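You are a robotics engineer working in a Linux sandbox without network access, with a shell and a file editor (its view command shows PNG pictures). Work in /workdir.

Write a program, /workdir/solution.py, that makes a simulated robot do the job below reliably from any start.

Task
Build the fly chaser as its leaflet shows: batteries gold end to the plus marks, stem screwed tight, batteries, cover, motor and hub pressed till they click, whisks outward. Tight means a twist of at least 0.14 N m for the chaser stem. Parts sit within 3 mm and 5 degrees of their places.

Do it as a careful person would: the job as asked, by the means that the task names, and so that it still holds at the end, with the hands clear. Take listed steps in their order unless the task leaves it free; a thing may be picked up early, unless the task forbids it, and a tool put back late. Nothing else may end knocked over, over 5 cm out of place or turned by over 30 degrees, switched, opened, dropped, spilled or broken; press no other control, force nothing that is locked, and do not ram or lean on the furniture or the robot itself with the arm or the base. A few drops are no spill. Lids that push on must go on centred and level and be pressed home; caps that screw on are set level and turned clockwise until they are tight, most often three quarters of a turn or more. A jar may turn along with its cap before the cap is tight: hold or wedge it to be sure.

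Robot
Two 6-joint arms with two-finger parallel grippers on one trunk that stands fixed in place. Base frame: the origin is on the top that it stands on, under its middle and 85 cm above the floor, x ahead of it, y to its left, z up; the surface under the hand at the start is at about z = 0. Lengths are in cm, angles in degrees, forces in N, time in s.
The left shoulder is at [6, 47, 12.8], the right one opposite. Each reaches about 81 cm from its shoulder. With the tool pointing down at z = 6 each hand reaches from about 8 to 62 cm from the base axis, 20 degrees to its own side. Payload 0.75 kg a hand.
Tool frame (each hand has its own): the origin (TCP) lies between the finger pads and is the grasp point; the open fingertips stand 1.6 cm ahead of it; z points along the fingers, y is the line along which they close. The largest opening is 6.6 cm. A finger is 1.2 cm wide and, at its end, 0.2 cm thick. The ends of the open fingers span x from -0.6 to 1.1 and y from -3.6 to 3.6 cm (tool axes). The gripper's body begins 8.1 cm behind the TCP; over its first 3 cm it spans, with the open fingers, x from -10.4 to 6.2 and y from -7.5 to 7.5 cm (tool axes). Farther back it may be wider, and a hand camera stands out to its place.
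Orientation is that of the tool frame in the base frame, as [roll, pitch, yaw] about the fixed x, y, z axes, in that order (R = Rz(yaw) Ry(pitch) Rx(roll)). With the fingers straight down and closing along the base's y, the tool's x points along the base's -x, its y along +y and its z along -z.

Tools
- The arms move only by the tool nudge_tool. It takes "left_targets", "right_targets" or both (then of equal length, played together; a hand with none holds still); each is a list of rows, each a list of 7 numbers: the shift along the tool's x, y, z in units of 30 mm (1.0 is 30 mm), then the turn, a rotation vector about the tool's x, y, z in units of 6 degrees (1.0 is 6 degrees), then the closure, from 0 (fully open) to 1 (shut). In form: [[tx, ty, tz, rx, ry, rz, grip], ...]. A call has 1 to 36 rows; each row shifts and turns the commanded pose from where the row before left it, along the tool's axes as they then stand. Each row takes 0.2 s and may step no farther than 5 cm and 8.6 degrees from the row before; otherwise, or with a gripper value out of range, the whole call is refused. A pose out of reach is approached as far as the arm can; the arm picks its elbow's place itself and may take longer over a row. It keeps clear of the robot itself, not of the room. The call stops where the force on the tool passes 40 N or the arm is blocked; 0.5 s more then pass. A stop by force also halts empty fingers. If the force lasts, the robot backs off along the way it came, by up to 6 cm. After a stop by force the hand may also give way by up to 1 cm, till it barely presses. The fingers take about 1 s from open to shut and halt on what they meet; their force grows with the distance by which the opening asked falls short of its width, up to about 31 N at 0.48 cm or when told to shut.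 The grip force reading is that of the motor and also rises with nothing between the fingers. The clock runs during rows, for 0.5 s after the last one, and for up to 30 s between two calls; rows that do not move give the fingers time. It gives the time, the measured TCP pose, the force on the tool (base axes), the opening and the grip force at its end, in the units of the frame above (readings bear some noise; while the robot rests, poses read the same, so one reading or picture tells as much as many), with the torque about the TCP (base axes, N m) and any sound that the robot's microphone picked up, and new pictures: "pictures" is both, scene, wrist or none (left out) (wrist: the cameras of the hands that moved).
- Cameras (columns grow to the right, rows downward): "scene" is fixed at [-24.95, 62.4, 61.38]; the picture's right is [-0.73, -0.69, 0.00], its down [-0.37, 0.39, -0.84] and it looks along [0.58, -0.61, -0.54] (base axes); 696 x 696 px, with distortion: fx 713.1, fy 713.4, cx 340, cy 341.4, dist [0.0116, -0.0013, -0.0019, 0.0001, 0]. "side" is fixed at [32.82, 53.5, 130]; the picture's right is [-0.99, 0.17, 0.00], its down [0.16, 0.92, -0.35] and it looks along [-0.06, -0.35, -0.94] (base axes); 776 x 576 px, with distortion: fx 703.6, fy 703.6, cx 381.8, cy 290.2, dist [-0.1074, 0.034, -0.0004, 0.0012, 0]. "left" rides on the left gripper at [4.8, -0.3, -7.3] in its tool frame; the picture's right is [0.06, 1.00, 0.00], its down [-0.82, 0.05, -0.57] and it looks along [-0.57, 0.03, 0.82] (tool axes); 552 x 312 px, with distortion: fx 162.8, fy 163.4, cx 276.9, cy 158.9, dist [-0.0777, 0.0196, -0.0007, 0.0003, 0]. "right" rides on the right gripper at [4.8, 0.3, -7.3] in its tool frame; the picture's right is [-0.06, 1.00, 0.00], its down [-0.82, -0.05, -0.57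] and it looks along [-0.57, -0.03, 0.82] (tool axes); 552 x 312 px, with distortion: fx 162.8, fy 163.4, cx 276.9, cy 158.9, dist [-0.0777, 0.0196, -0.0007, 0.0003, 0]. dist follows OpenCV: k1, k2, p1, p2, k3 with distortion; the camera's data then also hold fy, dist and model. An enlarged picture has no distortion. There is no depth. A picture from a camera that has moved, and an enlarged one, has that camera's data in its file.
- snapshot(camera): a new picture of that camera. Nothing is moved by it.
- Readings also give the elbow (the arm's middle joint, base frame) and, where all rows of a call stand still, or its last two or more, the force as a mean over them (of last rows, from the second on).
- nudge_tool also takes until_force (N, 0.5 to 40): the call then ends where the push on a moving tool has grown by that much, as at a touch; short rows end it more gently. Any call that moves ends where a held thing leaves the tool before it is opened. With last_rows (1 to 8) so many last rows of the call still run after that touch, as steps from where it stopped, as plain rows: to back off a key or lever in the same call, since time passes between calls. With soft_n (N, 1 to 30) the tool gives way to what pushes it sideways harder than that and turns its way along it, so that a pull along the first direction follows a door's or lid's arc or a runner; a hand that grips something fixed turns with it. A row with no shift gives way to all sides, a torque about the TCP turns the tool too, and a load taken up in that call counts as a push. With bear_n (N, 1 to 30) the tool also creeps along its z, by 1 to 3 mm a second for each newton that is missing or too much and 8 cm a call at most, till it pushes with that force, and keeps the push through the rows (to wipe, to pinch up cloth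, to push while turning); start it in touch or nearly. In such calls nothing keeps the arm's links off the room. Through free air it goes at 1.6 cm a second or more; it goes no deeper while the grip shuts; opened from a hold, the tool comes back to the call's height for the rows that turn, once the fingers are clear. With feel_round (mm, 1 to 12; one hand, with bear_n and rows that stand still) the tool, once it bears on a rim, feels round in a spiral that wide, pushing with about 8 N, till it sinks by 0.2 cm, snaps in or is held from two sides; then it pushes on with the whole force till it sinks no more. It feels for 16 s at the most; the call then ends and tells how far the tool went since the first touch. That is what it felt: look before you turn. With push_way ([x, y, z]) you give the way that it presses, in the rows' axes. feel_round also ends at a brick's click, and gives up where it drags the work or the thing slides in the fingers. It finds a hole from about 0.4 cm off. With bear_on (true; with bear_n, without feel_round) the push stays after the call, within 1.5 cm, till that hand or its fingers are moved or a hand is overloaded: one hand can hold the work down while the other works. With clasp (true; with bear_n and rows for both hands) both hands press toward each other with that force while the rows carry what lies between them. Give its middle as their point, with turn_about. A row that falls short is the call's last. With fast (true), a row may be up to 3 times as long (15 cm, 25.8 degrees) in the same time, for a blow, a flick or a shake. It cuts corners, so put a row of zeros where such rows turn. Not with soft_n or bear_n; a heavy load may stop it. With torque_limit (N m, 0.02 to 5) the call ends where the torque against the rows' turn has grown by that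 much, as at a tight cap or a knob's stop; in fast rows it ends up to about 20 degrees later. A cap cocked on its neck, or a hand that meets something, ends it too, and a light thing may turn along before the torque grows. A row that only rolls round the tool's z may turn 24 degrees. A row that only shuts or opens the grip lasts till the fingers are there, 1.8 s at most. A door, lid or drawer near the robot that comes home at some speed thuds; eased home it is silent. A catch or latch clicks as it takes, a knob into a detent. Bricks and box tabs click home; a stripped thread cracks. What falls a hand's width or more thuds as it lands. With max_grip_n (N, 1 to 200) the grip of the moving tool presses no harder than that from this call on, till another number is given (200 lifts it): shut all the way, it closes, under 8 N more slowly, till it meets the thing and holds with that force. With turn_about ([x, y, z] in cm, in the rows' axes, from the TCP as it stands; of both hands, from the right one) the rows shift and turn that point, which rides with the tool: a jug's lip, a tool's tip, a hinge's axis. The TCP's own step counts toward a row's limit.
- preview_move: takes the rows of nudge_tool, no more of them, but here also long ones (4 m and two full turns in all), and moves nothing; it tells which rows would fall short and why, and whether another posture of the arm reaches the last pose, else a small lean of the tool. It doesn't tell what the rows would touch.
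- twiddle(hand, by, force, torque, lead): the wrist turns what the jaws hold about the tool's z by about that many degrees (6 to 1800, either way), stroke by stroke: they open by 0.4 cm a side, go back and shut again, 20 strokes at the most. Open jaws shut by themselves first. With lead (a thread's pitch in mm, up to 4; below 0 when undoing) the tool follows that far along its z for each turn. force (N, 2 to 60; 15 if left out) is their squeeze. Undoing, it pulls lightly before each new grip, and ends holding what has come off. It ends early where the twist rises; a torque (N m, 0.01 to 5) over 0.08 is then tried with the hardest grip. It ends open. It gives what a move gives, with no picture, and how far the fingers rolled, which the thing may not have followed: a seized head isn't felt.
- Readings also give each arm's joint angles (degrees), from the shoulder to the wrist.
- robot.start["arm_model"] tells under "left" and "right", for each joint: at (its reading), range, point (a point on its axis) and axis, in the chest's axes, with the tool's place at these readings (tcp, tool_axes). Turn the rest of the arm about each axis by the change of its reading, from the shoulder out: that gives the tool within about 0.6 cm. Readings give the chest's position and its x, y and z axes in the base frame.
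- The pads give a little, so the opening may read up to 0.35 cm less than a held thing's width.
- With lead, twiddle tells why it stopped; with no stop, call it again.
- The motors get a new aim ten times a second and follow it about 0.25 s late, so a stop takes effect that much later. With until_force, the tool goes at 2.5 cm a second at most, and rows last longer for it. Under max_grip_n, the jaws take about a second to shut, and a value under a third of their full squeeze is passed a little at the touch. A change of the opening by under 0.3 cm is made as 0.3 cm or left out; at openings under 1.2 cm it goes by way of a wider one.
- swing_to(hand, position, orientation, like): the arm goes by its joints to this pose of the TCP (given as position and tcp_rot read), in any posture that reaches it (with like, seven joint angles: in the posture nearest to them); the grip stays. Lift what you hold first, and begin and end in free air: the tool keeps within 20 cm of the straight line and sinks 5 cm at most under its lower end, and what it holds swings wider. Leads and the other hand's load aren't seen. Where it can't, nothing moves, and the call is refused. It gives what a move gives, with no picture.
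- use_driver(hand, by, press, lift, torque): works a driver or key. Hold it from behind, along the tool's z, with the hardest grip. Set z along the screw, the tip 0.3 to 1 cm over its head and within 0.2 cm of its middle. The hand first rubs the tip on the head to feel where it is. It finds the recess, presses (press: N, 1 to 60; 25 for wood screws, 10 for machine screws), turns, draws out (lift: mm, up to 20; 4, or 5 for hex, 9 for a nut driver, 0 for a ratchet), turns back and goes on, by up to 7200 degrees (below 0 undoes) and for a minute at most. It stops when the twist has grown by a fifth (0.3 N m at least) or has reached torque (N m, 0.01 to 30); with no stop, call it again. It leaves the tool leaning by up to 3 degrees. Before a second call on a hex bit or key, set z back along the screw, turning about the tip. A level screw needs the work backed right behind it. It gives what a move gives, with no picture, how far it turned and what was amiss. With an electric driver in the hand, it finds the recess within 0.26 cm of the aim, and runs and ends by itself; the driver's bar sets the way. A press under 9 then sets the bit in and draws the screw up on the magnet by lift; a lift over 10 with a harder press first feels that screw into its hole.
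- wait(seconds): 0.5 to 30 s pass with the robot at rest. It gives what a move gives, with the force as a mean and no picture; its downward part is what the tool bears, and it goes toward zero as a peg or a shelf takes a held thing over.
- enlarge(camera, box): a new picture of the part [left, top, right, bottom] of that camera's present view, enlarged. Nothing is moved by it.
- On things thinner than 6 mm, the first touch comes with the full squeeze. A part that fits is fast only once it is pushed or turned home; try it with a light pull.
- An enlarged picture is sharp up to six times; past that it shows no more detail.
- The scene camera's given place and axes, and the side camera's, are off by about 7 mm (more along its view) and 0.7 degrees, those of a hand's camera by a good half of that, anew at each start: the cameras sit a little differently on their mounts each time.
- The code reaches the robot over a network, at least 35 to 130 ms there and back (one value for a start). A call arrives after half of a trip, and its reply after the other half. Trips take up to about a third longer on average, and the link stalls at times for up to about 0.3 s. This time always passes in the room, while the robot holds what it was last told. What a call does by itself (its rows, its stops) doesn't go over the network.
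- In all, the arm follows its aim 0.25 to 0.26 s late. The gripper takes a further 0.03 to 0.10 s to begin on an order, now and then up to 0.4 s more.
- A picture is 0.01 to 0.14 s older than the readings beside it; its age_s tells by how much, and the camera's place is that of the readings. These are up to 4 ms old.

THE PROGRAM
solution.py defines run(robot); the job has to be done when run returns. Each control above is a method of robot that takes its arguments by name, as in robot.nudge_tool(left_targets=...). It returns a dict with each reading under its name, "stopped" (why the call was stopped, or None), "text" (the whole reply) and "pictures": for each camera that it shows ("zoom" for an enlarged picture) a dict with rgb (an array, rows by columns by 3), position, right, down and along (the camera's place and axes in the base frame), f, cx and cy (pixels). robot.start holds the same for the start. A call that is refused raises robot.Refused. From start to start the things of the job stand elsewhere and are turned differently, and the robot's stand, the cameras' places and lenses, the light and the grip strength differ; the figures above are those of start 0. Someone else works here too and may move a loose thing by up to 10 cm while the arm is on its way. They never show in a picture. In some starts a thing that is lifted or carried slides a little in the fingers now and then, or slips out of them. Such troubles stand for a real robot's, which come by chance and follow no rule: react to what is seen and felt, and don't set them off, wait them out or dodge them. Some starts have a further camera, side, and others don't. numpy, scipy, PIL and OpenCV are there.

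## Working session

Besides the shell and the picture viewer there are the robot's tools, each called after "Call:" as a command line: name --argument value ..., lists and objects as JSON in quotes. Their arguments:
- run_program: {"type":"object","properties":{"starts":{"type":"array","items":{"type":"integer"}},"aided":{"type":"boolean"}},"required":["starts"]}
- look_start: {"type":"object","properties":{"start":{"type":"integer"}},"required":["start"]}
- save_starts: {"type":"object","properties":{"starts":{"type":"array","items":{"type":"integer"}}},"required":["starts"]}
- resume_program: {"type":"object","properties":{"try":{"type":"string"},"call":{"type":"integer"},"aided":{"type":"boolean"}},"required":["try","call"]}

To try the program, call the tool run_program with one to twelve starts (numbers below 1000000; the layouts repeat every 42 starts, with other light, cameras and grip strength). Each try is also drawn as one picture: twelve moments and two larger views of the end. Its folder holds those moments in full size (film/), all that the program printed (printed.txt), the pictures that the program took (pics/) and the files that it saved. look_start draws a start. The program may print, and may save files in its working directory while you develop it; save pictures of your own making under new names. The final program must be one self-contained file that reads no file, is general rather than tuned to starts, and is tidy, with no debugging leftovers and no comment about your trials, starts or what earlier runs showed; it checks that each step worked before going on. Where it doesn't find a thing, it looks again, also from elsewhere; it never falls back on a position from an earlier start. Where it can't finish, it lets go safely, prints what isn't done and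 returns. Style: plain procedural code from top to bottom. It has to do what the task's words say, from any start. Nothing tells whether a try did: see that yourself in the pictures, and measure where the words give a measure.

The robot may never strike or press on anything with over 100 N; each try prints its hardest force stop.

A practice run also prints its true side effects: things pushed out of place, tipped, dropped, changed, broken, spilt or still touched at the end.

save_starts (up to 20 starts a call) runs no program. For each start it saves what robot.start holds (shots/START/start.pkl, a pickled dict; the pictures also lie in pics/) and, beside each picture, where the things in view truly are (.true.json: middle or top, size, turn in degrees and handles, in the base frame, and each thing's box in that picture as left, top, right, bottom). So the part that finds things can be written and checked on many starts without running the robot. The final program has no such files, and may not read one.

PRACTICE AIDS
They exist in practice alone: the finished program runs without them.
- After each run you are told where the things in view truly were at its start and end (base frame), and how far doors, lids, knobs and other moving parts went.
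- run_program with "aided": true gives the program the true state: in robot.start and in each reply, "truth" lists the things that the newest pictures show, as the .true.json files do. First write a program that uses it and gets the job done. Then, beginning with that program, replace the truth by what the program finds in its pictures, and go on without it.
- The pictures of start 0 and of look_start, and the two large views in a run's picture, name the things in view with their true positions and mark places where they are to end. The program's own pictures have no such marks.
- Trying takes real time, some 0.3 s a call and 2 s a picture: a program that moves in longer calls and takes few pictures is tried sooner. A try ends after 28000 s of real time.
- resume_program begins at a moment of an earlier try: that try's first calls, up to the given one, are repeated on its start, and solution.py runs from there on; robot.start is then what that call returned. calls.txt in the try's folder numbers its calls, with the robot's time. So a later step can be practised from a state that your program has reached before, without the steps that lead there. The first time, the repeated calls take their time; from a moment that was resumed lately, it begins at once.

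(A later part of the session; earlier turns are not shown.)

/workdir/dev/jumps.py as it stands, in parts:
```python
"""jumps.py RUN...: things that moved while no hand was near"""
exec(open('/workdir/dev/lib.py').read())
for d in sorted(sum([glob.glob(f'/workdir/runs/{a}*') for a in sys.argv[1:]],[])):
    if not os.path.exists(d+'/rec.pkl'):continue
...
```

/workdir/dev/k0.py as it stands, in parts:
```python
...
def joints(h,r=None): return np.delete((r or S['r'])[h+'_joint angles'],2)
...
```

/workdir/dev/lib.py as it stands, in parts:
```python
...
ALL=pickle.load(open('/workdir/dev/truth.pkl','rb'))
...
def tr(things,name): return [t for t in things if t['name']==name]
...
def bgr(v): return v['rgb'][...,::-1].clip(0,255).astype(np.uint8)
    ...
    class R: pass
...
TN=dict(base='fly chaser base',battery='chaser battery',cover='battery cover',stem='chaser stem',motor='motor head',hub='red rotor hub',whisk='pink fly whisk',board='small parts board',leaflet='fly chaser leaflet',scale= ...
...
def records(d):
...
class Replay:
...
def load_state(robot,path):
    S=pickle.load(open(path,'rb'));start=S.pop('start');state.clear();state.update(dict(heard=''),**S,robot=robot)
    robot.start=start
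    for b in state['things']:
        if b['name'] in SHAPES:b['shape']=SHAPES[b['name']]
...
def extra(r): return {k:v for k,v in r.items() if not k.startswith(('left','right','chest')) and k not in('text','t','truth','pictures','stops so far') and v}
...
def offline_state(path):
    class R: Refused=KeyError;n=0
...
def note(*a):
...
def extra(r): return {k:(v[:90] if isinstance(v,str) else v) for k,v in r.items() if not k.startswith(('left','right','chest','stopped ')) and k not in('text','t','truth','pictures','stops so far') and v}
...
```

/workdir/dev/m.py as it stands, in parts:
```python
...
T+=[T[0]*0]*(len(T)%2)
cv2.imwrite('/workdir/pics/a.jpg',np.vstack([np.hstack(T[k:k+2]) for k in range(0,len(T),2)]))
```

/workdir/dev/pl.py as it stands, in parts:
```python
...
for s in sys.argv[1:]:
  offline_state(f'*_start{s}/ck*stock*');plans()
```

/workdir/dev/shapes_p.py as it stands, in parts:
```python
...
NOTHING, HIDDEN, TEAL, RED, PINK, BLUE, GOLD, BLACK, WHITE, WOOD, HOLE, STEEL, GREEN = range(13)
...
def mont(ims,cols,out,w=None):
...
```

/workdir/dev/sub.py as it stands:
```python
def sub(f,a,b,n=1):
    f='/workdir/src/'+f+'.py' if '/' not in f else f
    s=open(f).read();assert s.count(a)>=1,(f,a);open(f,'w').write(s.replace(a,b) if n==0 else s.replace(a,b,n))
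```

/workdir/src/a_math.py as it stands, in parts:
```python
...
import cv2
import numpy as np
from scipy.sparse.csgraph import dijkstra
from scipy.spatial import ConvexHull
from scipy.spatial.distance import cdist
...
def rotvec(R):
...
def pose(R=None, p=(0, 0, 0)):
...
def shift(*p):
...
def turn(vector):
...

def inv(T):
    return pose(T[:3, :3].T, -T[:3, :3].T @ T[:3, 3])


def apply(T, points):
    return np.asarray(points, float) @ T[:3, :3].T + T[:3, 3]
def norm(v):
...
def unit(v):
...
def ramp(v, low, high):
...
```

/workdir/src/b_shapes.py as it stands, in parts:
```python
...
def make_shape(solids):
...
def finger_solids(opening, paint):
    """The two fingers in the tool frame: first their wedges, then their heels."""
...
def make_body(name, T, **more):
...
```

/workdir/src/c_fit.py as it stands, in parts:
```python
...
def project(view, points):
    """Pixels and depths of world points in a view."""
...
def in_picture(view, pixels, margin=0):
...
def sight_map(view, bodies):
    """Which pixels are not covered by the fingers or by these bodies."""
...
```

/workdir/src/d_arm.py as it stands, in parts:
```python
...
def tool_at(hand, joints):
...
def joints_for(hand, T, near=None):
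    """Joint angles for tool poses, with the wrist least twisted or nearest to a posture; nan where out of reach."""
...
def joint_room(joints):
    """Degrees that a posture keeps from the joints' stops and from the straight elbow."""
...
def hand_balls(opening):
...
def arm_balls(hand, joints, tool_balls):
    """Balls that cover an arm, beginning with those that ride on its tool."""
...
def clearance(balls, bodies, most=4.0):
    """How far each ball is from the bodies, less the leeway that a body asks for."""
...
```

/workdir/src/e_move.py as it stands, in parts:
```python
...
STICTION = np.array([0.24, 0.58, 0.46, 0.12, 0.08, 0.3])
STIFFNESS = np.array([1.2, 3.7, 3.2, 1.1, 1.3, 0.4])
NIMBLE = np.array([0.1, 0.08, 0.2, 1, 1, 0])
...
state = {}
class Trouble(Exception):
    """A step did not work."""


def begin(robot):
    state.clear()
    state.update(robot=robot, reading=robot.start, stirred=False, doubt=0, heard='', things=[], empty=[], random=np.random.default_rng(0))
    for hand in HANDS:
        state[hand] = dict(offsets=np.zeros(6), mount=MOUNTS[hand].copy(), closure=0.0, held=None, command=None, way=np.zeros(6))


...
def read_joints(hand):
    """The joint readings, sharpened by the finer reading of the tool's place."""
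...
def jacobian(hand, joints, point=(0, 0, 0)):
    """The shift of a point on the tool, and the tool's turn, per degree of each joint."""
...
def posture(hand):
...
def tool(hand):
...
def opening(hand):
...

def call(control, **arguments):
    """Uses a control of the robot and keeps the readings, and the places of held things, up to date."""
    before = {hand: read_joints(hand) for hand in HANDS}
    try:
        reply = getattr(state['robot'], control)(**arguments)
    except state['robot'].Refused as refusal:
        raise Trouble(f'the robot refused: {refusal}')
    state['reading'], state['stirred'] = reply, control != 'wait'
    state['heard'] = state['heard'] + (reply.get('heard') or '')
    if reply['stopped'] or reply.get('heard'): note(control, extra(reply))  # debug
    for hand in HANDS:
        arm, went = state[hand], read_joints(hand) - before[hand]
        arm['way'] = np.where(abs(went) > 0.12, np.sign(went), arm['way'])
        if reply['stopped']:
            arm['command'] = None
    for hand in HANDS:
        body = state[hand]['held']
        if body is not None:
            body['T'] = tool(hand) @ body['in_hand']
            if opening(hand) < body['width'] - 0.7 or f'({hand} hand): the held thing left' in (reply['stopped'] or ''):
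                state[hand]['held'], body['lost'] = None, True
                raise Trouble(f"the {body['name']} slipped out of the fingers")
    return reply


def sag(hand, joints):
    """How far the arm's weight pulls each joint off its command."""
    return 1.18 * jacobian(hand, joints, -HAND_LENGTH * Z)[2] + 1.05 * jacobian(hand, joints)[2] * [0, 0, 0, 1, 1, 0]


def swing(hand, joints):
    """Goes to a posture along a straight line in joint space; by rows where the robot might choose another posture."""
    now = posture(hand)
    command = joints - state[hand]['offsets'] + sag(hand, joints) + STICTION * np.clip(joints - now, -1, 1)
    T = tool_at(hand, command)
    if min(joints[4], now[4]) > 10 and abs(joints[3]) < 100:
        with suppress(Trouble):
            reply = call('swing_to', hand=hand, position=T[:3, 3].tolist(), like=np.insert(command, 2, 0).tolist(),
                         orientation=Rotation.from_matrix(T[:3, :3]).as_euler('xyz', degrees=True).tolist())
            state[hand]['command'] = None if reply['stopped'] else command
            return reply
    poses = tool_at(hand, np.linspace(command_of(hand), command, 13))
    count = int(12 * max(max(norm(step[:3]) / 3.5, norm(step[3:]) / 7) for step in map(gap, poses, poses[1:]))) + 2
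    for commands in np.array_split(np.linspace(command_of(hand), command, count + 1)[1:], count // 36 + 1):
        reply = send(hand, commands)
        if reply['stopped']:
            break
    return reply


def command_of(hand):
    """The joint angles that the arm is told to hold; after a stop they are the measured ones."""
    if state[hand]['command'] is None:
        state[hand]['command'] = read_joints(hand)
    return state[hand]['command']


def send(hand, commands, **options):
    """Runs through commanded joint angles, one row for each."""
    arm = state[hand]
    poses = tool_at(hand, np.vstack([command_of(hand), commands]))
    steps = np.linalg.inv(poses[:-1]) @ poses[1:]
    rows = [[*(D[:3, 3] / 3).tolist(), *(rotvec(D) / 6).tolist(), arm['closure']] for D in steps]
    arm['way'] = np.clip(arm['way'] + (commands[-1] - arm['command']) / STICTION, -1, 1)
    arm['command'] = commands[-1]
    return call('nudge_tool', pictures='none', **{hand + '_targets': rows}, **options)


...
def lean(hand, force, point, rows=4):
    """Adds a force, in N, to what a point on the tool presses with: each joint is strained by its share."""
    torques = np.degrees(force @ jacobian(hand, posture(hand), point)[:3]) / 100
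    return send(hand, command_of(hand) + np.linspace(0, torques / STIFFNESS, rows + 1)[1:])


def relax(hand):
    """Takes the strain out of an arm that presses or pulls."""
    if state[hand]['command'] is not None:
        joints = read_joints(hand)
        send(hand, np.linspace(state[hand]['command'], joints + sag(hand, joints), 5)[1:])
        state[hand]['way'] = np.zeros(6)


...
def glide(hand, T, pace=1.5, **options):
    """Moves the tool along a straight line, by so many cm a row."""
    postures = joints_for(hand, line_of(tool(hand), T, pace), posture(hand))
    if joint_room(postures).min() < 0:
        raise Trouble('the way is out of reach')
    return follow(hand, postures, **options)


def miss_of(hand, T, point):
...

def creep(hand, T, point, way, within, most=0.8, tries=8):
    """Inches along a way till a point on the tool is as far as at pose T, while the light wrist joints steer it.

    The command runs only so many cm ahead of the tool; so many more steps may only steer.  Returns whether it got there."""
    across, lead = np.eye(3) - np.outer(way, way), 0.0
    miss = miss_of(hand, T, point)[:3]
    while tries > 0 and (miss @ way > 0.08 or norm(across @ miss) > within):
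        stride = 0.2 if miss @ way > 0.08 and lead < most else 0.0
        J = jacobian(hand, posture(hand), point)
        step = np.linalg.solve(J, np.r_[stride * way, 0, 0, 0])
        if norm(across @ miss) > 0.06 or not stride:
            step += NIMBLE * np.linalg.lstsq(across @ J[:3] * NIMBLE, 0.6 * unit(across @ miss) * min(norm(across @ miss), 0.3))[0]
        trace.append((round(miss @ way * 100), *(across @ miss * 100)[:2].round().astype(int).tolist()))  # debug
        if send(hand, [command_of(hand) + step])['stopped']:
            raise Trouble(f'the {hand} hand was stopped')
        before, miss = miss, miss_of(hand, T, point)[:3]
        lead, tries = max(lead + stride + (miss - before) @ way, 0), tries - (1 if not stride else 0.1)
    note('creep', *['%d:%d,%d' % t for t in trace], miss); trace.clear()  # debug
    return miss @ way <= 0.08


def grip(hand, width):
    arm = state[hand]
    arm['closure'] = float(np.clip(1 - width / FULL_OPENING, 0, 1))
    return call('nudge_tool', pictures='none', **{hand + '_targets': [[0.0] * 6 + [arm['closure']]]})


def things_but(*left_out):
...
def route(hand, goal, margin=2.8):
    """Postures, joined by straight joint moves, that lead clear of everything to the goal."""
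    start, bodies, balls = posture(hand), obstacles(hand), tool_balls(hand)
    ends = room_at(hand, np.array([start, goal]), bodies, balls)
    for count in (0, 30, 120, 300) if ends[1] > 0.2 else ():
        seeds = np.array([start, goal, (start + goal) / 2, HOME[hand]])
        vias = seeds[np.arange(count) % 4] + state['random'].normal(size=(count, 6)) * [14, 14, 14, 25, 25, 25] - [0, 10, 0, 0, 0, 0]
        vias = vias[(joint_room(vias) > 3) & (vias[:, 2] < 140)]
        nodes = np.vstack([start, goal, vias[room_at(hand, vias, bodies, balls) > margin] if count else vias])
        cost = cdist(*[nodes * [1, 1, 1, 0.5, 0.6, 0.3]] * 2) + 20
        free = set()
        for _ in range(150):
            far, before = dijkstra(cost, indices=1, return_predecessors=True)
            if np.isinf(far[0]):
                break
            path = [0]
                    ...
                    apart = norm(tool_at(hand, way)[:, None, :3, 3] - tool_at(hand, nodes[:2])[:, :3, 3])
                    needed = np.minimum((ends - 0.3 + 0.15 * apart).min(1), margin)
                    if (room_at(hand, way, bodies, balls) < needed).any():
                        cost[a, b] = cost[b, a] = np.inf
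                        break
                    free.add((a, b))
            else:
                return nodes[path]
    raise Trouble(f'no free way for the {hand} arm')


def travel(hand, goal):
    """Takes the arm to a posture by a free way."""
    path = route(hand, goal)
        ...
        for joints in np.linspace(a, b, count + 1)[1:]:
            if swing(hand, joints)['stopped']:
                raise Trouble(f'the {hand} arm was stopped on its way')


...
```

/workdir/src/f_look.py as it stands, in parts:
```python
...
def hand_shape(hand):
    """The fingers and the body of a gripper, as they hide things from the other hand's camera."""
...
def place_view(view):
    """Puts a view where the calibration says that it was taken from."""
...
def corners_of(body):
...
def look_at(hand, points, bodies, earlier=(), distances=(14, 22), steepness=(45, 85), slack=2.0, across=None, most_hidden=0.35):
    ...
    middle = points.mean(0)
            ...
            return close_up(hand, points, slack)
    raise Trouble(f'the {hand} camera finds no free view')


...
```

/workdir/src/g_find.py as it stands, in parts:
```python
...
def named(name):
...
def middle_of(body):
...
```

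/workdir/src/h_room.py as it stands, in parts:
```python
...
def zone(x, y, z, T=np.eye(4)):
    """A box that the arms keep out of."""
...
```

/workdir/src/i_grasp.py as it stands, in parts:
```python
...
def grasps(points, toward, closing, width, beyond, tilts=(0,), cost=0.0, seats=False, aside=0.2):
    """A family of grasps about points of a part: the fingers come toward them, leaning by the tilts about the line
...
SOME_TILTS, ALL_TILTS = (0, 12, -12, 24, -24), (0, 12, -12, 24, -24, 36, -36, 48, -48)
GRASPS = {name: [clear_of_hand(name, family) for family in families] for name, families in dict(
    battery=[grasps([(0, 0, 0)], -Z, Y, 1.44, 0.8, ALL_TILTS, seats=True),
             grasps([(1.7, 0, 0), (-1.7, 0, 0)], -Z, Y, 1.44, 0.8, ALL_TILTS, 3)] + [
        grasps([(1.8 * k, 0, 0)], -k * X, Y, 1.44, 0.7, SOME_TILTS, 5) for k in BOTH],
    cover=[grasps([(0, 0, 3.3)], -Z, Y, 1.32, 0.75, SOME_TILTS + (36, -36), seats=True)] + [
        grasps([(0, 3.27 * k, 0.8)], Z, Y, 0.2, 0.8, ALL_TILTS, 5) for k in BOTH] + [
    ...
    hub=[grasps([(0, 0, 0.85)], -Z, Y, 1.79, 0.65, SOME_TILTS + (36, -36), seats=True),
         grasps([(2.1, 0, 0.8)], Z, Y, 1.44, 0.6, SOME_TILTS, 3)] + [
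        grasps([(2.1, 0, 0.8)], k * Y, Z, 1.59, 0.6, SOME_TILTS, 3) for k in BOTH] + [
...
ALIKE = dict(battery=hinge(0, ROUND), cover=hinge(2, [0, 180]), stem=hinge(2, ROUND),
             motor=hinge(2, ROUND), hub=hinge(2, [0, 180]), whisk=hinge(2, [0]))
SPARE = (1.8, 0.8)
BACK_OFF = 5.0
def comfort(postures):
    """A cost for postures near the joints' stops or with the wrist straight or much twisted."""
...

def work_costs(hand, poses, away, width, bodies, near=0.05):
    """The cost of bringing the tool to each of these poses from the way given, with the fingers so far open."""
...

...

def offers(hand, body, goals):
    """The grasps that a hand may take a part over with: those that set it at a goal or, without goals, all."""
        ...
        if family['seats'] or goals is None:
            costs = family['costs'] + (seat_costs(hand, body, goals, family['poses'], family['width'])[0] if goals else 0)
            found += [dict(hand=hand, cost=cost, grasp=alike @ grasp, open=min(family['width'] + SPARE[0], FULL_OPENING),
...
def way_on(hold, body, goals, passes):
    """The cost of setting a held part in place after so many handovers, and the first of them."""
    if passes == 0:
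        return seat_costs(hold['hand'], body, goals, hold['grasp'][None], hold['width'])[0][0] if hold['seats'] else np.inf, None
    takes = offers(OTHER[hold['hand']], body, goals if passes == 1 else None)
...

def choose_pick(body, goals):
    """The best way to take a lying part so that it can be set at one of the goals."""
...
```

```bash
cd /workdir; python - <<'E'
exec(open('dev/sub.py').read())
sub('a_math','''def inv(T):
    return pose(T[:3, :3].T, -T[:3, :3].T @ T[:3, 3])


''','')
sub('a_math','import numpy as np\n','import numpy as np\nfrom numpy.linalg import inv\n')
for f in ('c_fit','f_look','e_move'):
    s=open(f'src/{f}.py').read().replace('np.linalg.inv(','inv(');open(f'src/{f}.py','w').write(s)
sub('e_move','''    """A step did not work."""
''','''    """A step did not work."""


class NoWay(Trouble):
    """A move was not begun, as no way was found for it."""
''')
sub('e_move',"doubt=0, heard='', things","doubt=0, clicks=0, things")
sub('e_move',"held=None, command=None, way=np.zeros(6))","held=None, command=None, way=np.zeros(6),\n                           came_from=None)")
s=open('src/e_move.py').read()
a=s.index('def call(');b=s.index('def sag(')
s=s[:a]+'''def call(control, commands=None, may_stop=False, **arguments):
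    """Uses a control of the robot and keeps the readings, the arms' commands and the places of held things up to date."""
    before, commands = {hand: read_joints(hand) for hand in HANDS}, commands or {}
    try:
        reply = getattr(state['robot'], control)(**arguments)
    except state['robot'].Refused as refusal:
        raise NoWay(f'the robot refused: {refusal}')
    stopped = reply['stopped'] or ''
    state.update(reading=reply, stirred=control != 'wait', clicks=state['clicks'] + ('snap' in (reply.get('heard') or '')))
    if reply['stopped'] or reply.get('heard'): note(control, extra(reply))  # debug
    for hand in HANDS:
        arm, went = state[hand], read_joints(hand) - before[hand]
        arm['way'] = np.where(abs(went) > 0.12, np.sign(went), arm['way'])
        arm['command'] = None if stopped else commands.get(hand, arm['command'])
        if hand in commands:
            arm['came_from'] = before[hand] + arm['offsets'] if 'force' in stopped and not may_stop else None
    for hand in HANDS:
        body = state[hand]['held']
        if body is not None:
            body['T'] = tool(hand) @ body['in_hand']
            if opening(hand) < body['width'] - 0.7 or f'({hand} hand): the held thing left' in stopped:
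                state[hand]['held'], body['lost'] = None, True
                raise Trouble(f"the {body['name']} slipped out of the fingers")
    if stopped and not may_stop:
        raise Trouble(stopped.split(';')[0])
    return reply


'''+s[b:]
a=s.index('def swing(');b=s.index('def command_of(')
s=s[:a]+'''def swing(hand, joints):
    """Goes to a posture along a straight line in joint space; by rows where the robot might choose another posture."""
    now = posture(hand)
    command = joints - state[hand]['offsets'] + sag(hand, joints) + STICTION * np.clip(joints - now, -1, 1)
    T = tool_at(hand, command)
    if min(joints[4], now[4]) > 10 and abs(joints[3]) < 100:
        with suppress(NoWay):
            return call('swing_to', {hand: command}, hand=hand, position=T[:3, 3].tolist(), like=np.insert(command, 2, 0).tolist(),
                        orientation=Rotation.from_matrix(T[:3, :3]).as_euler('xyz', degrees=True).tolist())
    poses = tool_at(hand, np.linspace(command_of(hand), command, 13))
    count = int(12 * max(max(norm(step[:3]) / 3.5, norm(step[3:]) / 7) for step in map(gap, poses, poses[1:]))) + 2
    for commands in np.array_split(np.linspace(command_of(hand), command, count + 1)[1:], count // 36 + 1):
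        send(hand, commands)


'''+s[b:]
open('src/e_move.py','w').write(s)
sub('e_move',"""    steps = inv(poses[:-1]) @ poses[1:]
    rows = [[*(D[:3, 3] / 3).tolist(), *(rotvec(D) / 6).tolist(), arm['closure']] for D in steps]
    arm['way'] = np.clip(arm['way'] + (commands[-1] - arm['command']) / STICTION, -1, 1)
    arm['command'] = commands[-1]
    return call('nudge_tool', pictures='none', **{hand + '_targets': rows}, **options)""",
"""    rows = [[*(D[:3, 3] / 3).tolist(), *(rotvec(D) / 6).tolist(), arm['closure']] for D in inv(poses[:-1]) @ poses[1:]]
    arm['way'] = np.clip(arm['way'] + (commands[-1] - arm['command']) / STICTION, -1, 1)
    return call('nudge_tool', {hand: commands[-1]}, pictures='none', **{hand + '_targets': rows}, **options)""")
sub('e_move',"torques / STIFFNESS, rows + 1)[1:])","torques / STIFFNESS, rows + 1)[1:], may_stop=True)")
sub('e_move',"joints + sag(hand, joints), 5)[1:])","joints + sag(hand, joints), 5)[1:], may_stop=True)")
sub('e_move',"raise Trouble('the way is out of reach')","raise NoWay('the way is out of reach')")
sub('e_move','raise Trouble(f\'no free way','raise NoWay(f\'no free way')
sub('f_look','raise Trouble(f\'the {hand} camera','raise NoWay(f\'the {hand} camera')
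sub('e_move',"""            if swing(hand, joints)['stopped']:
                raise Trouble(f'the {hand} arm was stopped on its way')
""","""            swing(hand, joints)
""")
s=open('src/e_move.py').read()
a=s.index('def creep(');b=s.index('def grip(')
s=s[:a]+'''def force_on(hand):
    return np.array(state['reading'][hand + '_force'])


def creep(hand, T, point, way, within, most=0.8, tries=8):
    """Inches along a way till a point on the tool is as far as at pose T, while the light wrist joints steer it.

    The command runs only so many cm ahead of the tool, and no farther once the tool bears on something;
    so many more steps may only steer.  Returns by how much the point falls short."""
    across, lead, idle = np.eye(3) - np.outer(way, way), 0.0, force_on(hand)
    miss = miss_of(hand, T, point)[:3]
    while tries > 0 and (miss @ way > 0.08 or norm(across @ miss) > within):
        bearing = (idle - force_on(hand)) @ way > 8
        stride = 0.2 if miss @ way > 0.08 and lead < most and not bearing else 0.0
        J = jacobian(hand, posture(hand), point)
        step = np.linalg.solve(J, np.r_[stride * way, 0, 0, 0])
        if norm(across @ miss) > 0.06 or not stride:
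            step += NIMBLE * np.linalg.lstsq(across @ J[:3] * NIMBLE, 0.6 * unit(across @ miss) * min(norm(across @ miss), 0.3))[0]
        trace.append((round(miss @ way * 100), *(across @ miss * 100)[:2].round().astype(int).tolist(), (idle - force_on(hand)) @ way))  # debug
        send(hand, [command_of(hand) + step])
        before, miss = miss, miss_of(hand, T, point)[:3]
        lead, tries = max(lead + stride + (miss - before) @ way, 0), tries - (0.1 if stride else 2 if bearing else 1)
    note('creep', *['%d:%d,%d/%d' % t for t in trace], miss); trace.clear()  # debug
    return miss @ way


'''+s[b:]
open('src/e_move.py','w').write(s)
sub('e_move',"""        vias = vias[(joint_room(vias) > 3) & (vias[:, 2] < 140)]""","""        vias = vias[(joint_room(vias) > 3) & (vias[:, 2] < 140) & (tool_at(hand, vias)[:, 0, 3] > 12)]""")
E
grep -n "heard\|Trouble" src/*.py | grep -v "raise" | cut -c1-170
```

```text
src/e_move.py:15:class Trouble(Exception):
src/e_move.py:19:class NoWay(Trouble):
src/e_move.py:69:    state.update(reading=reply, stirred=control != 'wait', clicks=state['clicks'] + ('snap' in (reply.get('heard') or '')))
src/e_move.py:70:    if reply['stopped'] or reply.get('heard'): note(control, extra(reply))  # debug
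src/j_seat.py:36:    with suppress(Trouble):
src/j_seat.py:77:        if 'snap' in state['heard'] or miss_of(hand, T, point)[:3] @ way < -0.35 or lean(hand, 3 * way, point)['stopped']:
src/j_seat.py:103:        state['heard'] = ''
src/j_seat.py:118:    part['home'] = 'snap' in state['heard']
src/j_seat.py:136:    state['heard'], T = '', tool(hand)
src/j_seat.py:140:    part['home'] = 'snap' in state['heard']
src/k_job.py:63:        with suppress(Trouble):
src/k_job.py:111:                    with suppress(Trouble):
src/k_job.py:121:        except Trouble as trouble:
src/k_job.py:138:    except Trouble as trouble:
src/k_job.py:141:    with suppress(Trouble):
src/k_job.py:145:        with suppress(Trouble):
```

```bash
cd /workdir; cat >> dev/lib.py <<'E'
def view_at(L,n):
    """the view of recorded call n (L without refusals), by the present calibration"""
    k=n
    while 'left_position' not in L[k][2]:k-=1
    state['reading']=L[k][2];hand=L[n][1]['camera'];shot=L[n][2]['pictures']['zoom']
    view = dict(hand=hand, joints=read_joints(hand), f=shot['f'], c=np.array([shot['cx'], shot['cy']]),
                rgb=cv2.GaussianBlur(cv2.imdecode(shot['rgb'],-1).astype(np.float32), (0, 0), 0.7), maps={},
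                hiders=[dict(shape=make_shape(finger_solids(opening(hand), HIDDEN))), hand_shape(OTHER[hand])])
    return dict(place_view(view), open=sight_map(view, []))
def good(d): return [e for e in records(d) if not isinstance(e[2],str)]
E
cat > dev/holder.py <<'E'
"""holder.py RUNs: the battery holder from above, rectified"""
exec(open('/workdir/dev/lib.py').read())
ims=[]
for d in sorted(sum([glob.glob(f'/workdir/runs/{a}*') for a in sys.argv[1:]],[])):
    if not glob.glob(d+'/ck*stock*'):continue
    offline_state(os.path.basename(d)+'/ck*stock*');L=good(d)[:105];b=named('base')[0]
    V=[view_at(L,n) for n in range(45,min(len(L),105)) if L[n][0]=='enlarge'];c=apply(b['T'],(HOLDER_X,0,DECK_Z))
    v=max(V,key=lambda v:v['f']/norm(v['T'][:3,3]-c)*unit(v['T'][:3,3]-c)[2]**6*in_picture(v,project(v,c)[0],40))
    G=np.moveaxis(np.mgrid[-3.3:3.3:.04,-7:2:.04,DECK_Z:DECK_Z+.1],0,-1)[:,:,0][...,[1,0,2]]
    im=cv2.remap(bgr(v),project(v,apply(b['T'],G))[0].astype(np.float32),None,1);cv2.putText(im,d.split('start')[1],(185,20),0,.6,(0,0,255),2);ims.append(im)
mont(ims,6,'/workdir/pics/a.jpg',225)
E
python dev/holder.py 045 018 023 03[0-3]
```

```text
(no output)
```

View /workdir/pics/a.jpg

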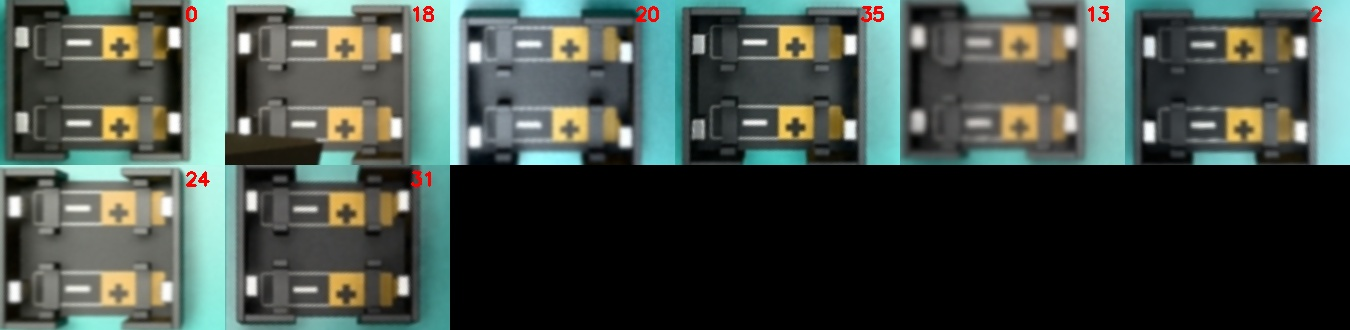

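```bash
cd /workdir; python - <<'E'
exec(open('dev/sub.py').read())
sub('i_grasp',"""         grasps([(2.1, 0, 0.8)], Z, Y, 1.44, 0.6, SOME_TILTS, 3)] + [""","""         grasps([(2.1, 0, 0.85)], -Z, Y, 1.44, 0.65, ALL_TILTS, 4, seats=True),
         grasps([(2.1, 0, 0.8)], Z, Y, 1.44, 0.6, SOME_TILTS, 3)] + [""")
s=open('src/i_grasp.py').read()
a=s.index('def work_costs(');b=s.index('def offers(')
s=s[:a]+'''def work_costs(hand, poses, away, width, bodies, near=0.05, needed=BACK_OFF):
    """The cost of bringing the tool to each of these poses, with the fingers so far open, by a way that is free for so many cm."""
    postures = joints_for(hand, poses)
    cost, balls = comfort(postures), hand_balls(width)
    for far, finger_room in ((0, near), (BACK_OFF / 2, near), (BACK_OFF, 0.5), (1.7 * BACK_OFF, 0.5)):
        ok, barred = np.flatnonzero(np.isfinite(cost)), np.inf if far <= needed else 3.0
        back = poses[ok]
        back[:, :3, 3] += far * np.broadcast_to(away, (len(poses), 3))[ok]
        joints = joints_for(hand, back, postures[ok])
        strain = np.where(abs(joints - postures[ok]).max(1) < 35, comfort(joints) / 4, np.inf)
        cost[ok] += np.minimum(strain, barred)
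        joints, ok = joints[np.isfinite(strain)], ok[np.isfinite(strain)]
        if len(ok):
            arm = arm_balls(hand, joints, balls)
            room = clearance(arm, bodies)
            fingers, rest = room[:, :FINGERS].min(1), room[:, FINGERS:].min(1)
            cost[ok] += np.where((fingers > finger_room) & (rest > 0.6), np.maximum(2.5 - rest, 0), barred)
            if far == 0:
                beside = clearance(arm[:, :FINGERS] + [0, 0, 0.3, 0.3], bodies).min(1)
                cost[ok] += 6 * np.maximum(0.25 - fingers, 0) + 40 * np.maximum(near - beside, 0) * (near > 0)
    return cost


def picks(hand, body, family):
    """The ways of taking a lying part with the grasps of a family; places where the fingers failed are shunned."""
    holds = (ALIKE[body['name']][:, None] @ family['poses']).reshape(-1, 4, 4)
    poses, bodies = body['T'] @ holds, things_but(body)
    steep = np.flatnonzero((poses[:, 2, 2] < -0.35) & (abs(poses[:, 2, 1]) < 0.45))
    costs, widths = np.full(len(poses), np.inf), np.zeros(len(poses))
    for extra, spare in enumerate(SPARE):
        width, tried = min(family['width'] + spare, FULL_OPENING), steep[costs[steep] > 8]
        cost = 3 * extra + work_costs(hand, poses[tried], -poses[tried, :3, 2], width, bodies)
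        better = cost < costs[tried]
        costs[tried[better]], widths[tried[better]] = cost[better], width
    ok = np.flatnonzero(np.isfinite(costs))
    costs[ok] += work_costs(hand, poses[ok], Z, family['width'], bodies, -np.inf, BACK_OFF / 2) / 3
    costs += 10 * abs(poses[:, 2, 1]) + state['random'].uniform(0, state['doubt'], len(poses))
    for T in state['failed']:
        costs += 12 * ramp(norm(poses[:, :3, 3] - T[:3, 3]), 1.5, 0.5)
    count = len(family['costs'])
    best = costs.reshape(-1, count).argmin(0) * count + np.arange(count)
    return [dict(hand=hand, cost=costs[k] + cost, grasp=holds[k], open=widths[k], width=family['width'], seats=family['seats'])
            for k, cost in zip(best, family['costs']) if np.isfinite(costs[k])]


def seat_costs(hand, body, goals, grasps, width):
    """The costs of setting a part down, for each goal and grasp, and those goals; they include the poses that look alike."""
    goals = (np.array(goals)[:, None] @ ALIKE[body['name']]).reshape(-1, 4, 4)
    flat = (goals[:, None] @ grasps).reshape(-1, 4, 4)
    costs = np.full(len(flat), np.inf)
    level = np.flatnonzero((abs(flat[:, 2, 1]) < 0.25) & (flat[:, 2, 2] < 0.1))
    costs[level] = 20 * abs(flat[level, 2, 1]) + 4 * (1 + flat[level, 2, 2]) + state['random'].uniform(0, state['doubt'], len(level))
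    for away in (Z + 0 * flat[:, :3, 2], -flat[:, :3, 2]):
        costs[level] += work_costs(hand, flat[level], away[level], width + 0.5, things_but(body), -0.12) / 2
        level = level[np.isfinite(costs[level])]
    costs[level] += abs(joints_for(hand, flat[level])[:, 5]) / 120
    return costs.reshape(len(goals), -1), goals


'''+s[b:]
s=s.replace("family['poses'], family['width'])[0] if goals else 0)","family['poses'], family['width'])[0].min(0) if goals else 0)")
s=s.replace("hold['grasp'][None], hold['width'])[0][0] if","hold['grasp'][None], hold['width'])[0].min() if")
a=s.index('def choose_pick(')
s=s[:a]+'''def choose_pick(body, goals, most_passes=2):
    """The best way to take a lying part so that it can be set at one of the goals; failing that, just to take it."""
    kinds = [sorted(picks(hand, body, family), key=lambda hold: hold['cost']) for hand in HANDS for family in GRASPS[body['name']]]
    holds = [hold for _, hold in sorted(((hold['cost'] + rank, hold) for kind in kinds for rank, hold in enumerate(kind)), key=lambda e: e[0])]
    finishers = [hand for hand in HANDS if offers(hand, body, goals)]
    best = dict(holds[0], cost=holds[0]['cost'] + 100) if holds else dict(cost=np.inf)
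    for passes in range(most_passes + 1):
        fitting = [hold for hold in holds if (OTHER[hold['hand']] if passes == 1 else hold['hand']) in finishers]
        good = 0
        for hold in fitting[:30 if passes else None]:
            if hold['cost'] + 12 * passes < best['cost'] and (good < 3 or not passes):
                cost = hold['cost'] + way_on(hold, body, goals, passes)[0]
                good, best = good + np.isfinite(cost), min(best, dict(hold, cost=cost), key=lambda plan: plan['cost'])
    return best
'''
open('src/i_grasp.py','w').write(s)
sub('e_move',"things=[], empty=[],","things=[], empty=[], failed=[],")
sub('/workdir/dev/lib.py',"state.update(dict(heard=''),**S,robot=robot)","state.update(dict(clicks=0,failed=[]),**S,robot=robot)\n    for h in HANDS:state[h].setdefault('came_from',None)\n    for b in state['things']:\n        if 'T' in b:b['T']=pose(Rotation.from_matrix(b['T'][:3,:3]).as_matrix(),b['T'][:3,3])")
E
cat > dev/world.py <<'E'
"""a world made from the truth of a layout"""
def world(s):
    th=ALL[s];offline_state('045_start24/ck_0101*')
    for h in HANDS:state[h]['offsets']=np.zeros(6)
    B=[make_body('table',np.eye(4)),make_body('trunk',np.eye(4))]
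    for n,k in(('board','small parts board'),('leaflet','fly chaser leaflet'),('scale','market dial scale')):
        for t in tr(th,k):B.append(make_body(n,pose(rot((t['yaw']+90)*Z),[*t['centre'][:2],0])))
    board=B[2]['T'];B.append(make_body('printer',shift(58.3,board[1,3]+41,0)))
    B+=[zone((-13, 3), (43, 90), (0, 11), board), zone((3, 50), (51, 90), (0, 30), board),zone((8, 40), (-80, -33), (0, 10), board), zone((17, 40), (-80, -33), (0, 19), board)]
    state['things']=B
    for n in('base','battery','cover','stem','motor','hub','whisk'):
        for t in tr(th,TN[n]):
            k=t['tilt'];R=turn(t['yaw']*Z)
            if n=='motor':R=R@turn((-90,0,0))
            if n in('hub','whisk'):R=R@turn((90,0,0) if 60<k<120 else (180,0,0) if k>120 else (0,5*(k>8),0))
            b=make_body(n,R);b['T']=shift(t['centre']-middle_of(b))@R
            low=corners_of(b)[:,2].min();lev=BOARD_Z*(t['foot_top_z'][0]>.5)
            if low<lev or n=='battery' and low<lev+.2:b['T']=shift(0,0,lev-low)@b['T']
            B.append(b)
E
cat > dev/pl.py <<'E'
exec(open('/workdir/dev/lib.py').read());exec(open('/workdir/dev/world.py').read())
def plans():
  base=named('base')[0];o=[];t=time.time()
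  for n,seat in STEPS:
    on=named(JOINTS[n]['on'])[0];b=min([b for b in named(n) if not b.get('fixed')],key=lambda b:norm(middle_of(b)-on['T'][:3,3]))
    seats=hub_seats(on) if n=='hub' and 'hub_seats' in globals() else [seat]
    G=[on['T']@s for s in seats];p=choose_pick(b,G)
    if np.isinf(p['cost']):o.append(f'{n}:NONE')
    else:
        ps=next((k for k in range(3) if np.isfinite(way_on(p,b,G,k)[0])),'R');o.append(f"{n[:3]}:{p['hand'][0]}{ps}/{p['cost']:.0f}")
    b.update(T=G[0],fixed=True)
  print(s,*o,round(time.time()-t),flush=True)
for s in sys.argv[1:]:
  world(int(s));plans()
E
export OMP_NUM_THREADS=1 OPENBLAS_NUM_THREADS=1; (timeout 560 python dev/pl.py $(seq 0 20) > /tmp/p1.txt 2>&1 &  timeout 560 python dev/pl.py $(seq 21 41) > /tmp/p2.txt 2>&1; wait); cat /tmp/p1.txt /tmp/p2.txt
```

```text
0 bat:l1/29 battery:NONE cov:r0/1 ste:r0/0 mot:r0/14 hub:r0/7 whi:l1/30 whi:l1/32 31
Traceback (most recent call last):
  File "/workdir/dev/pl.py", line 14, in <module>
    world(int(s));plans()
    ~~~~~^^^^^^^^
  File "<string>", line 8, in world
IndexError: list index out of range
Traceback (most recent call last):
  File "/workdir/dev/pl.py", line 14, in <module>
    world(int(s));plans()
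    ~~~~~^^^^^^^^
  File "<string>", line 8, in world
IndexError: list index out of range
```

```bash
cd /workdir; sed -i "s/board=B\[2\]\['T'\];/board=[b for b in B if b['name']=='board'][0]['T'];/" dev/world.py; python - <<'E'
exec(open('/workdir/dev/lib.py').read())
print(type(ALL),[ (s,[n for n in TN if not tr(ALL[s],TN[n])]) for s in range(42) if any(not tr(ALL[s],TN[n]) for n in TN)])
print([t['name'] for t in ALL[1]])
E
```

```text
<class 'dict'> [(1, ['board', 'leaflet', 'scale']), (2, ['board', 'leaflet', 'scale']), (5, ['board', 'leaflet', 'scale']), (15, ['board', 'leaflet', 'scale']), (18, ['leaflet']), (19, ['scale']), (21, ['board', 'leaflet', 'scale']), (22, ['board', 'leaflet', 'scale']), (37, ['leaflet', 'scale'])]
['fly chaser base', 'pink fly whisk', 'pink fly whisk', 'chaser battery', 'chaser battery', 'battery cover', 'chaser stem', 'motor head', 'red rotor hub', 'impulse bag sealer press arm', 'impulse bag sealer film dial', 'impulse bag sealer', 'wafer rolls bag', 'ribbon reel', 'order card', 'market dial scale pan']
```

```bash
cd /workdir; python - <<'E'
exec(open('dev/sub.py').read())
sub('/workdir/dev/world.py',"    board=[b for","""    have=[b['name'] for b in B]
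    if 'board' not in have:B.append(make_body('board',shift(32.2,tr(th,'order card')[0]['centre'][1]+38,0)))
    y=[b for b in B if b['name']=='board'][0]['T'][1,3]
    if 'leaflet' not in have:B.append(make_body('leaflet',shift(58,y-10.5,0)))
    if 'scale' not in have:B.append(make_body('scale',shift(*(tr(th,'market dial scale pan') or [dict(centre=(58.4,y+22))])[0]['centre'][:2],0)@shift(-.4,0,0)))
    board=[b for""")
E
export OMP_NUM_THREADS=1 OPENBLAS_NUM_THREADS=1; (timeout 570 python dev/pl.py $(seq 1 21) > /tmp/p1.txt 2>&1 &  timeout 570 python dev/pl.py $(seq 22 41) > /tmp/p2.txt 2>&1; wait); cat /tmp/p1.txt /tmp/p2.txt
```

```text
1 bat:l0/23 bat:l0/14 cov:r0/2 ste:r0/1 mot:r0/7 hub:r1/26 whi:l0/4 whi:l0/3 32
Traceback (most recent call last):
  File "/workdir/dev/pl.py", line 14, in <module>
    world(int(s));plans()
    ~~~~~^^^^^^^^
  File "<string>", line 9, in world
IndexError: list index out of range
Traceback (most recent call last):
  File "/workdir/dev/pl.py", line 14, in <module>
    world(int(s));plans()
    ~~~~~^^^^^^^^
  File "<string>", line 9, in world
IndexError: list index out of range
```

```bash
cd /workdir; python - <<'E'
exec(open('dev/sub.py').read())
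sub('/workdir/dev/world.py',"tr(th,'order card')[0]['centre'][1]+38","tr(th,'order card')[0]['centre'][1]+38 if tr(th,'order card') else 16")
E
export OMP_NUM_THREADS=1 OPENBLAS_NUM_THREADS=1; (timeout 575 python dev/pl.py $(seq 2 21) > /tmp/p1.txt 2>&1 &  timeout 575 python dev/pl.py $(seq 22 41) > /tmp/p2.txt 2>&1; wait); cat /tmp/p1.txt /tmp/p2.txt
```

```text
2 bat:l0/22 bat:l0/15 cov:l0/0 ste:l0/1 mot:l0/10 hub:l0/7 whi:l0/5 whi:l0/1 19
3 bat:l0/6 bat:l0/13 cov:l0/7 ste:l0/5 mot:r0/7 hub:r1/32 whi:l2/44 whi:l0/2 34
4 bat:l0/5 bat:l0/14 cov:r0/3 ste:r0/1 mot:r0/8 hub:r0/6 whi:l0/2 whi:l0/6 31
5 bat:l0/13 battery:NONE cov:l0/1 ste:l0/1 mot:r0/6 hub:l0/5 whi:l0/5 whi:l0/1 24
6 bat:l0/2 bat:l0/6 cov:l0/2 ste:r0/3 mot:r0/8 hub:r1/28 whi:lR/108 whi:lR/107 133
7 bat:l0/10 bat:l0/20 cov:r0/4 ste:r0/0 mot:r0/8 hub:r0/3 whi:l1/24 whi:lR/100 44
8 bat:l0/11 bat:l0/13 cov:r0/3 ste:l0/3 mot:l0/9 hub:r0/13 whi:l0/4 whi:l0/8 24
9 bat:l0/2 bat:l0/21 cov:l0/1 ste:r0/1 mot:r0/7 hub:r0/6 whi:l0/4 whisk:NONE 23
10 bat:l0/18 bat:l0/16 cov:l0/1 ste:r0/1 mot:r0/8 hub:r0/7 whi:l0/13 whi:l1/28 21
11 bat:l0/14 bat:l0/13 cov:r0/0 ste:r0/3 motor:NONE hub:r0/6 whi:l0/2 whi:l0/14 20
12 bat:l0/6 bat:l0/8 cov:r0/0 ste:r0/0 mot:r0/16 hub:r0/3 whi:l1/18 whi:l1/28 23
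13 bat:l0/8 bat:l0/12 cov:r0/1 ste:r0/5 mot:r0/16 hub:r1/28 whi:l0/5 whi:l0/4 31
14 bat:l0/24 bat:l0/31 cov:rR/100 ste:l0/5 mot:r0/12 hub:NONE whi:l2/35 whi:l0/10 33
15 bat:lR/44 bat:l0/11 cov:l0/1 ste:l0/1 mot:r0/11 hub:l0/6 whi:l0/0 whi:l0/0 48
16 bat:l0/5 battery:NONE cov:r0/2 ste:r0/0 mot:r0/11 hub:r0/4 whi:l2/34 whi:l2/39 27
17 bat:l0/8 bat:l0/15 cov:l0/0 ste:l0/3 mot:r0/9 hub:l0/6 whi:l0/0 whi:l0/4 24
22 bat:l0/7 bat:l0/15 cov:l0/0 ste:l0/1 mot:l0/8 hub:l0/6 whi:l0/1 whi:l0/7 19
23 bat:l0/8 bat:l0/4 cov:l0/2 ste:r0/1 mot:r0/7 hub:r0/7 whi:l0/1 whi:l0/8 25
24 bat:l0/9 bat:l1/37 cov:r0/3 ste:l0/5 mot:r0/13 hub:r1/31 whi:l0/2 whi:l0/6 33
25 bat:l1/31 battery:NONE cov:r0/5 ste:r0/3 motor:NONE hub:l0/5 whi:l0/3 whi:l0/3 24
26 bat:l0/11 bat:l0/15 cov:r0/0 ste:r0/3 mot:r0/7 hub:r0/8 whi:l0/0 whi:l0/0 29
27 bat:l0/2 bat:l0/2 cov:r0/3 ste:r0/0 mot:r0/9 hub:r0/1 whi:l0/5 whi:l0/7 30
28 bat:l0/7 battery:NONE cov:r0/2 ste:r0/1 motor:NONE hub:r0/21 whi:l0/2 whi:l0/3 46
29 bat:l0/13 bat:l0/11 cov:r0/0 ste:r0/0 mot:r0/8 hub:r0/2 whi:l1/25 whi:lR/101 34
30 bat:l0/10 bat:l0/2 cov:r0/3 ste:r0/1 mot:r0/17 hub:r0/6 whi:l0/5 whi:l0/2 25
31 bat:l0/7 bat:l0/11 cov:rR/103 ste:r0/3 mot:r0/8 hub:r1/27 whi:l0/1 whi:l0/9 39
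32 bat:l0/7 bat:l0/11 cov:r0/0 ste:r0/3 mot:r0/10 hub:r0/7 whi:l0/2 whi:l0/3 21
33 battery:NONE bat:l0/10 cov:l0/6 ste:r0/4 mot:r0/7 hub:r1/25 whi:l0/2 whi:l0/10 36
34 bat:l1/25 bat:l0/19 cov:r0/2 ste:r0/0 mot:r0/9 hub:r0/3 whisk:NONE whi:l0/8 32
35 bat:l0/6 bat:l0/12 cov:r0/1 ste:r0/1 mot:r0/9 hub:r1/24 whi:l0/5 whi:l0/6 28
36 bat:l0/6 bat:l0/7 cov:r0/3 ste:r0/2 mot:r0/6 hub:r0/8 whi:l0/3 whi:l0/2 19
37 bat:l0/5 bat:l0/17 cov:l0/0 ste:l0/1 mot:l0/8 hub:l0/4 whi:l0/18 whi:l0/3 18
38 bat:l0/8 battery:NONE cov:r0/3 ste:r0/3 mot:r0/6 hub:r0/16 whi:l0/2 whi:l0/0 31
39 bat:l0/2 bat:l0/7 cov:r0/4 ste:r0/3 mot:r0/11 hub:r1/24 whi:l2/40 whi:l0/2 28
40 bat:l0/1 bat:l0/9 cov:l0/5 ste:r0/3 mot:r0/7 hub:r1/19 whi:l0/2 whi:l2/42 34
```

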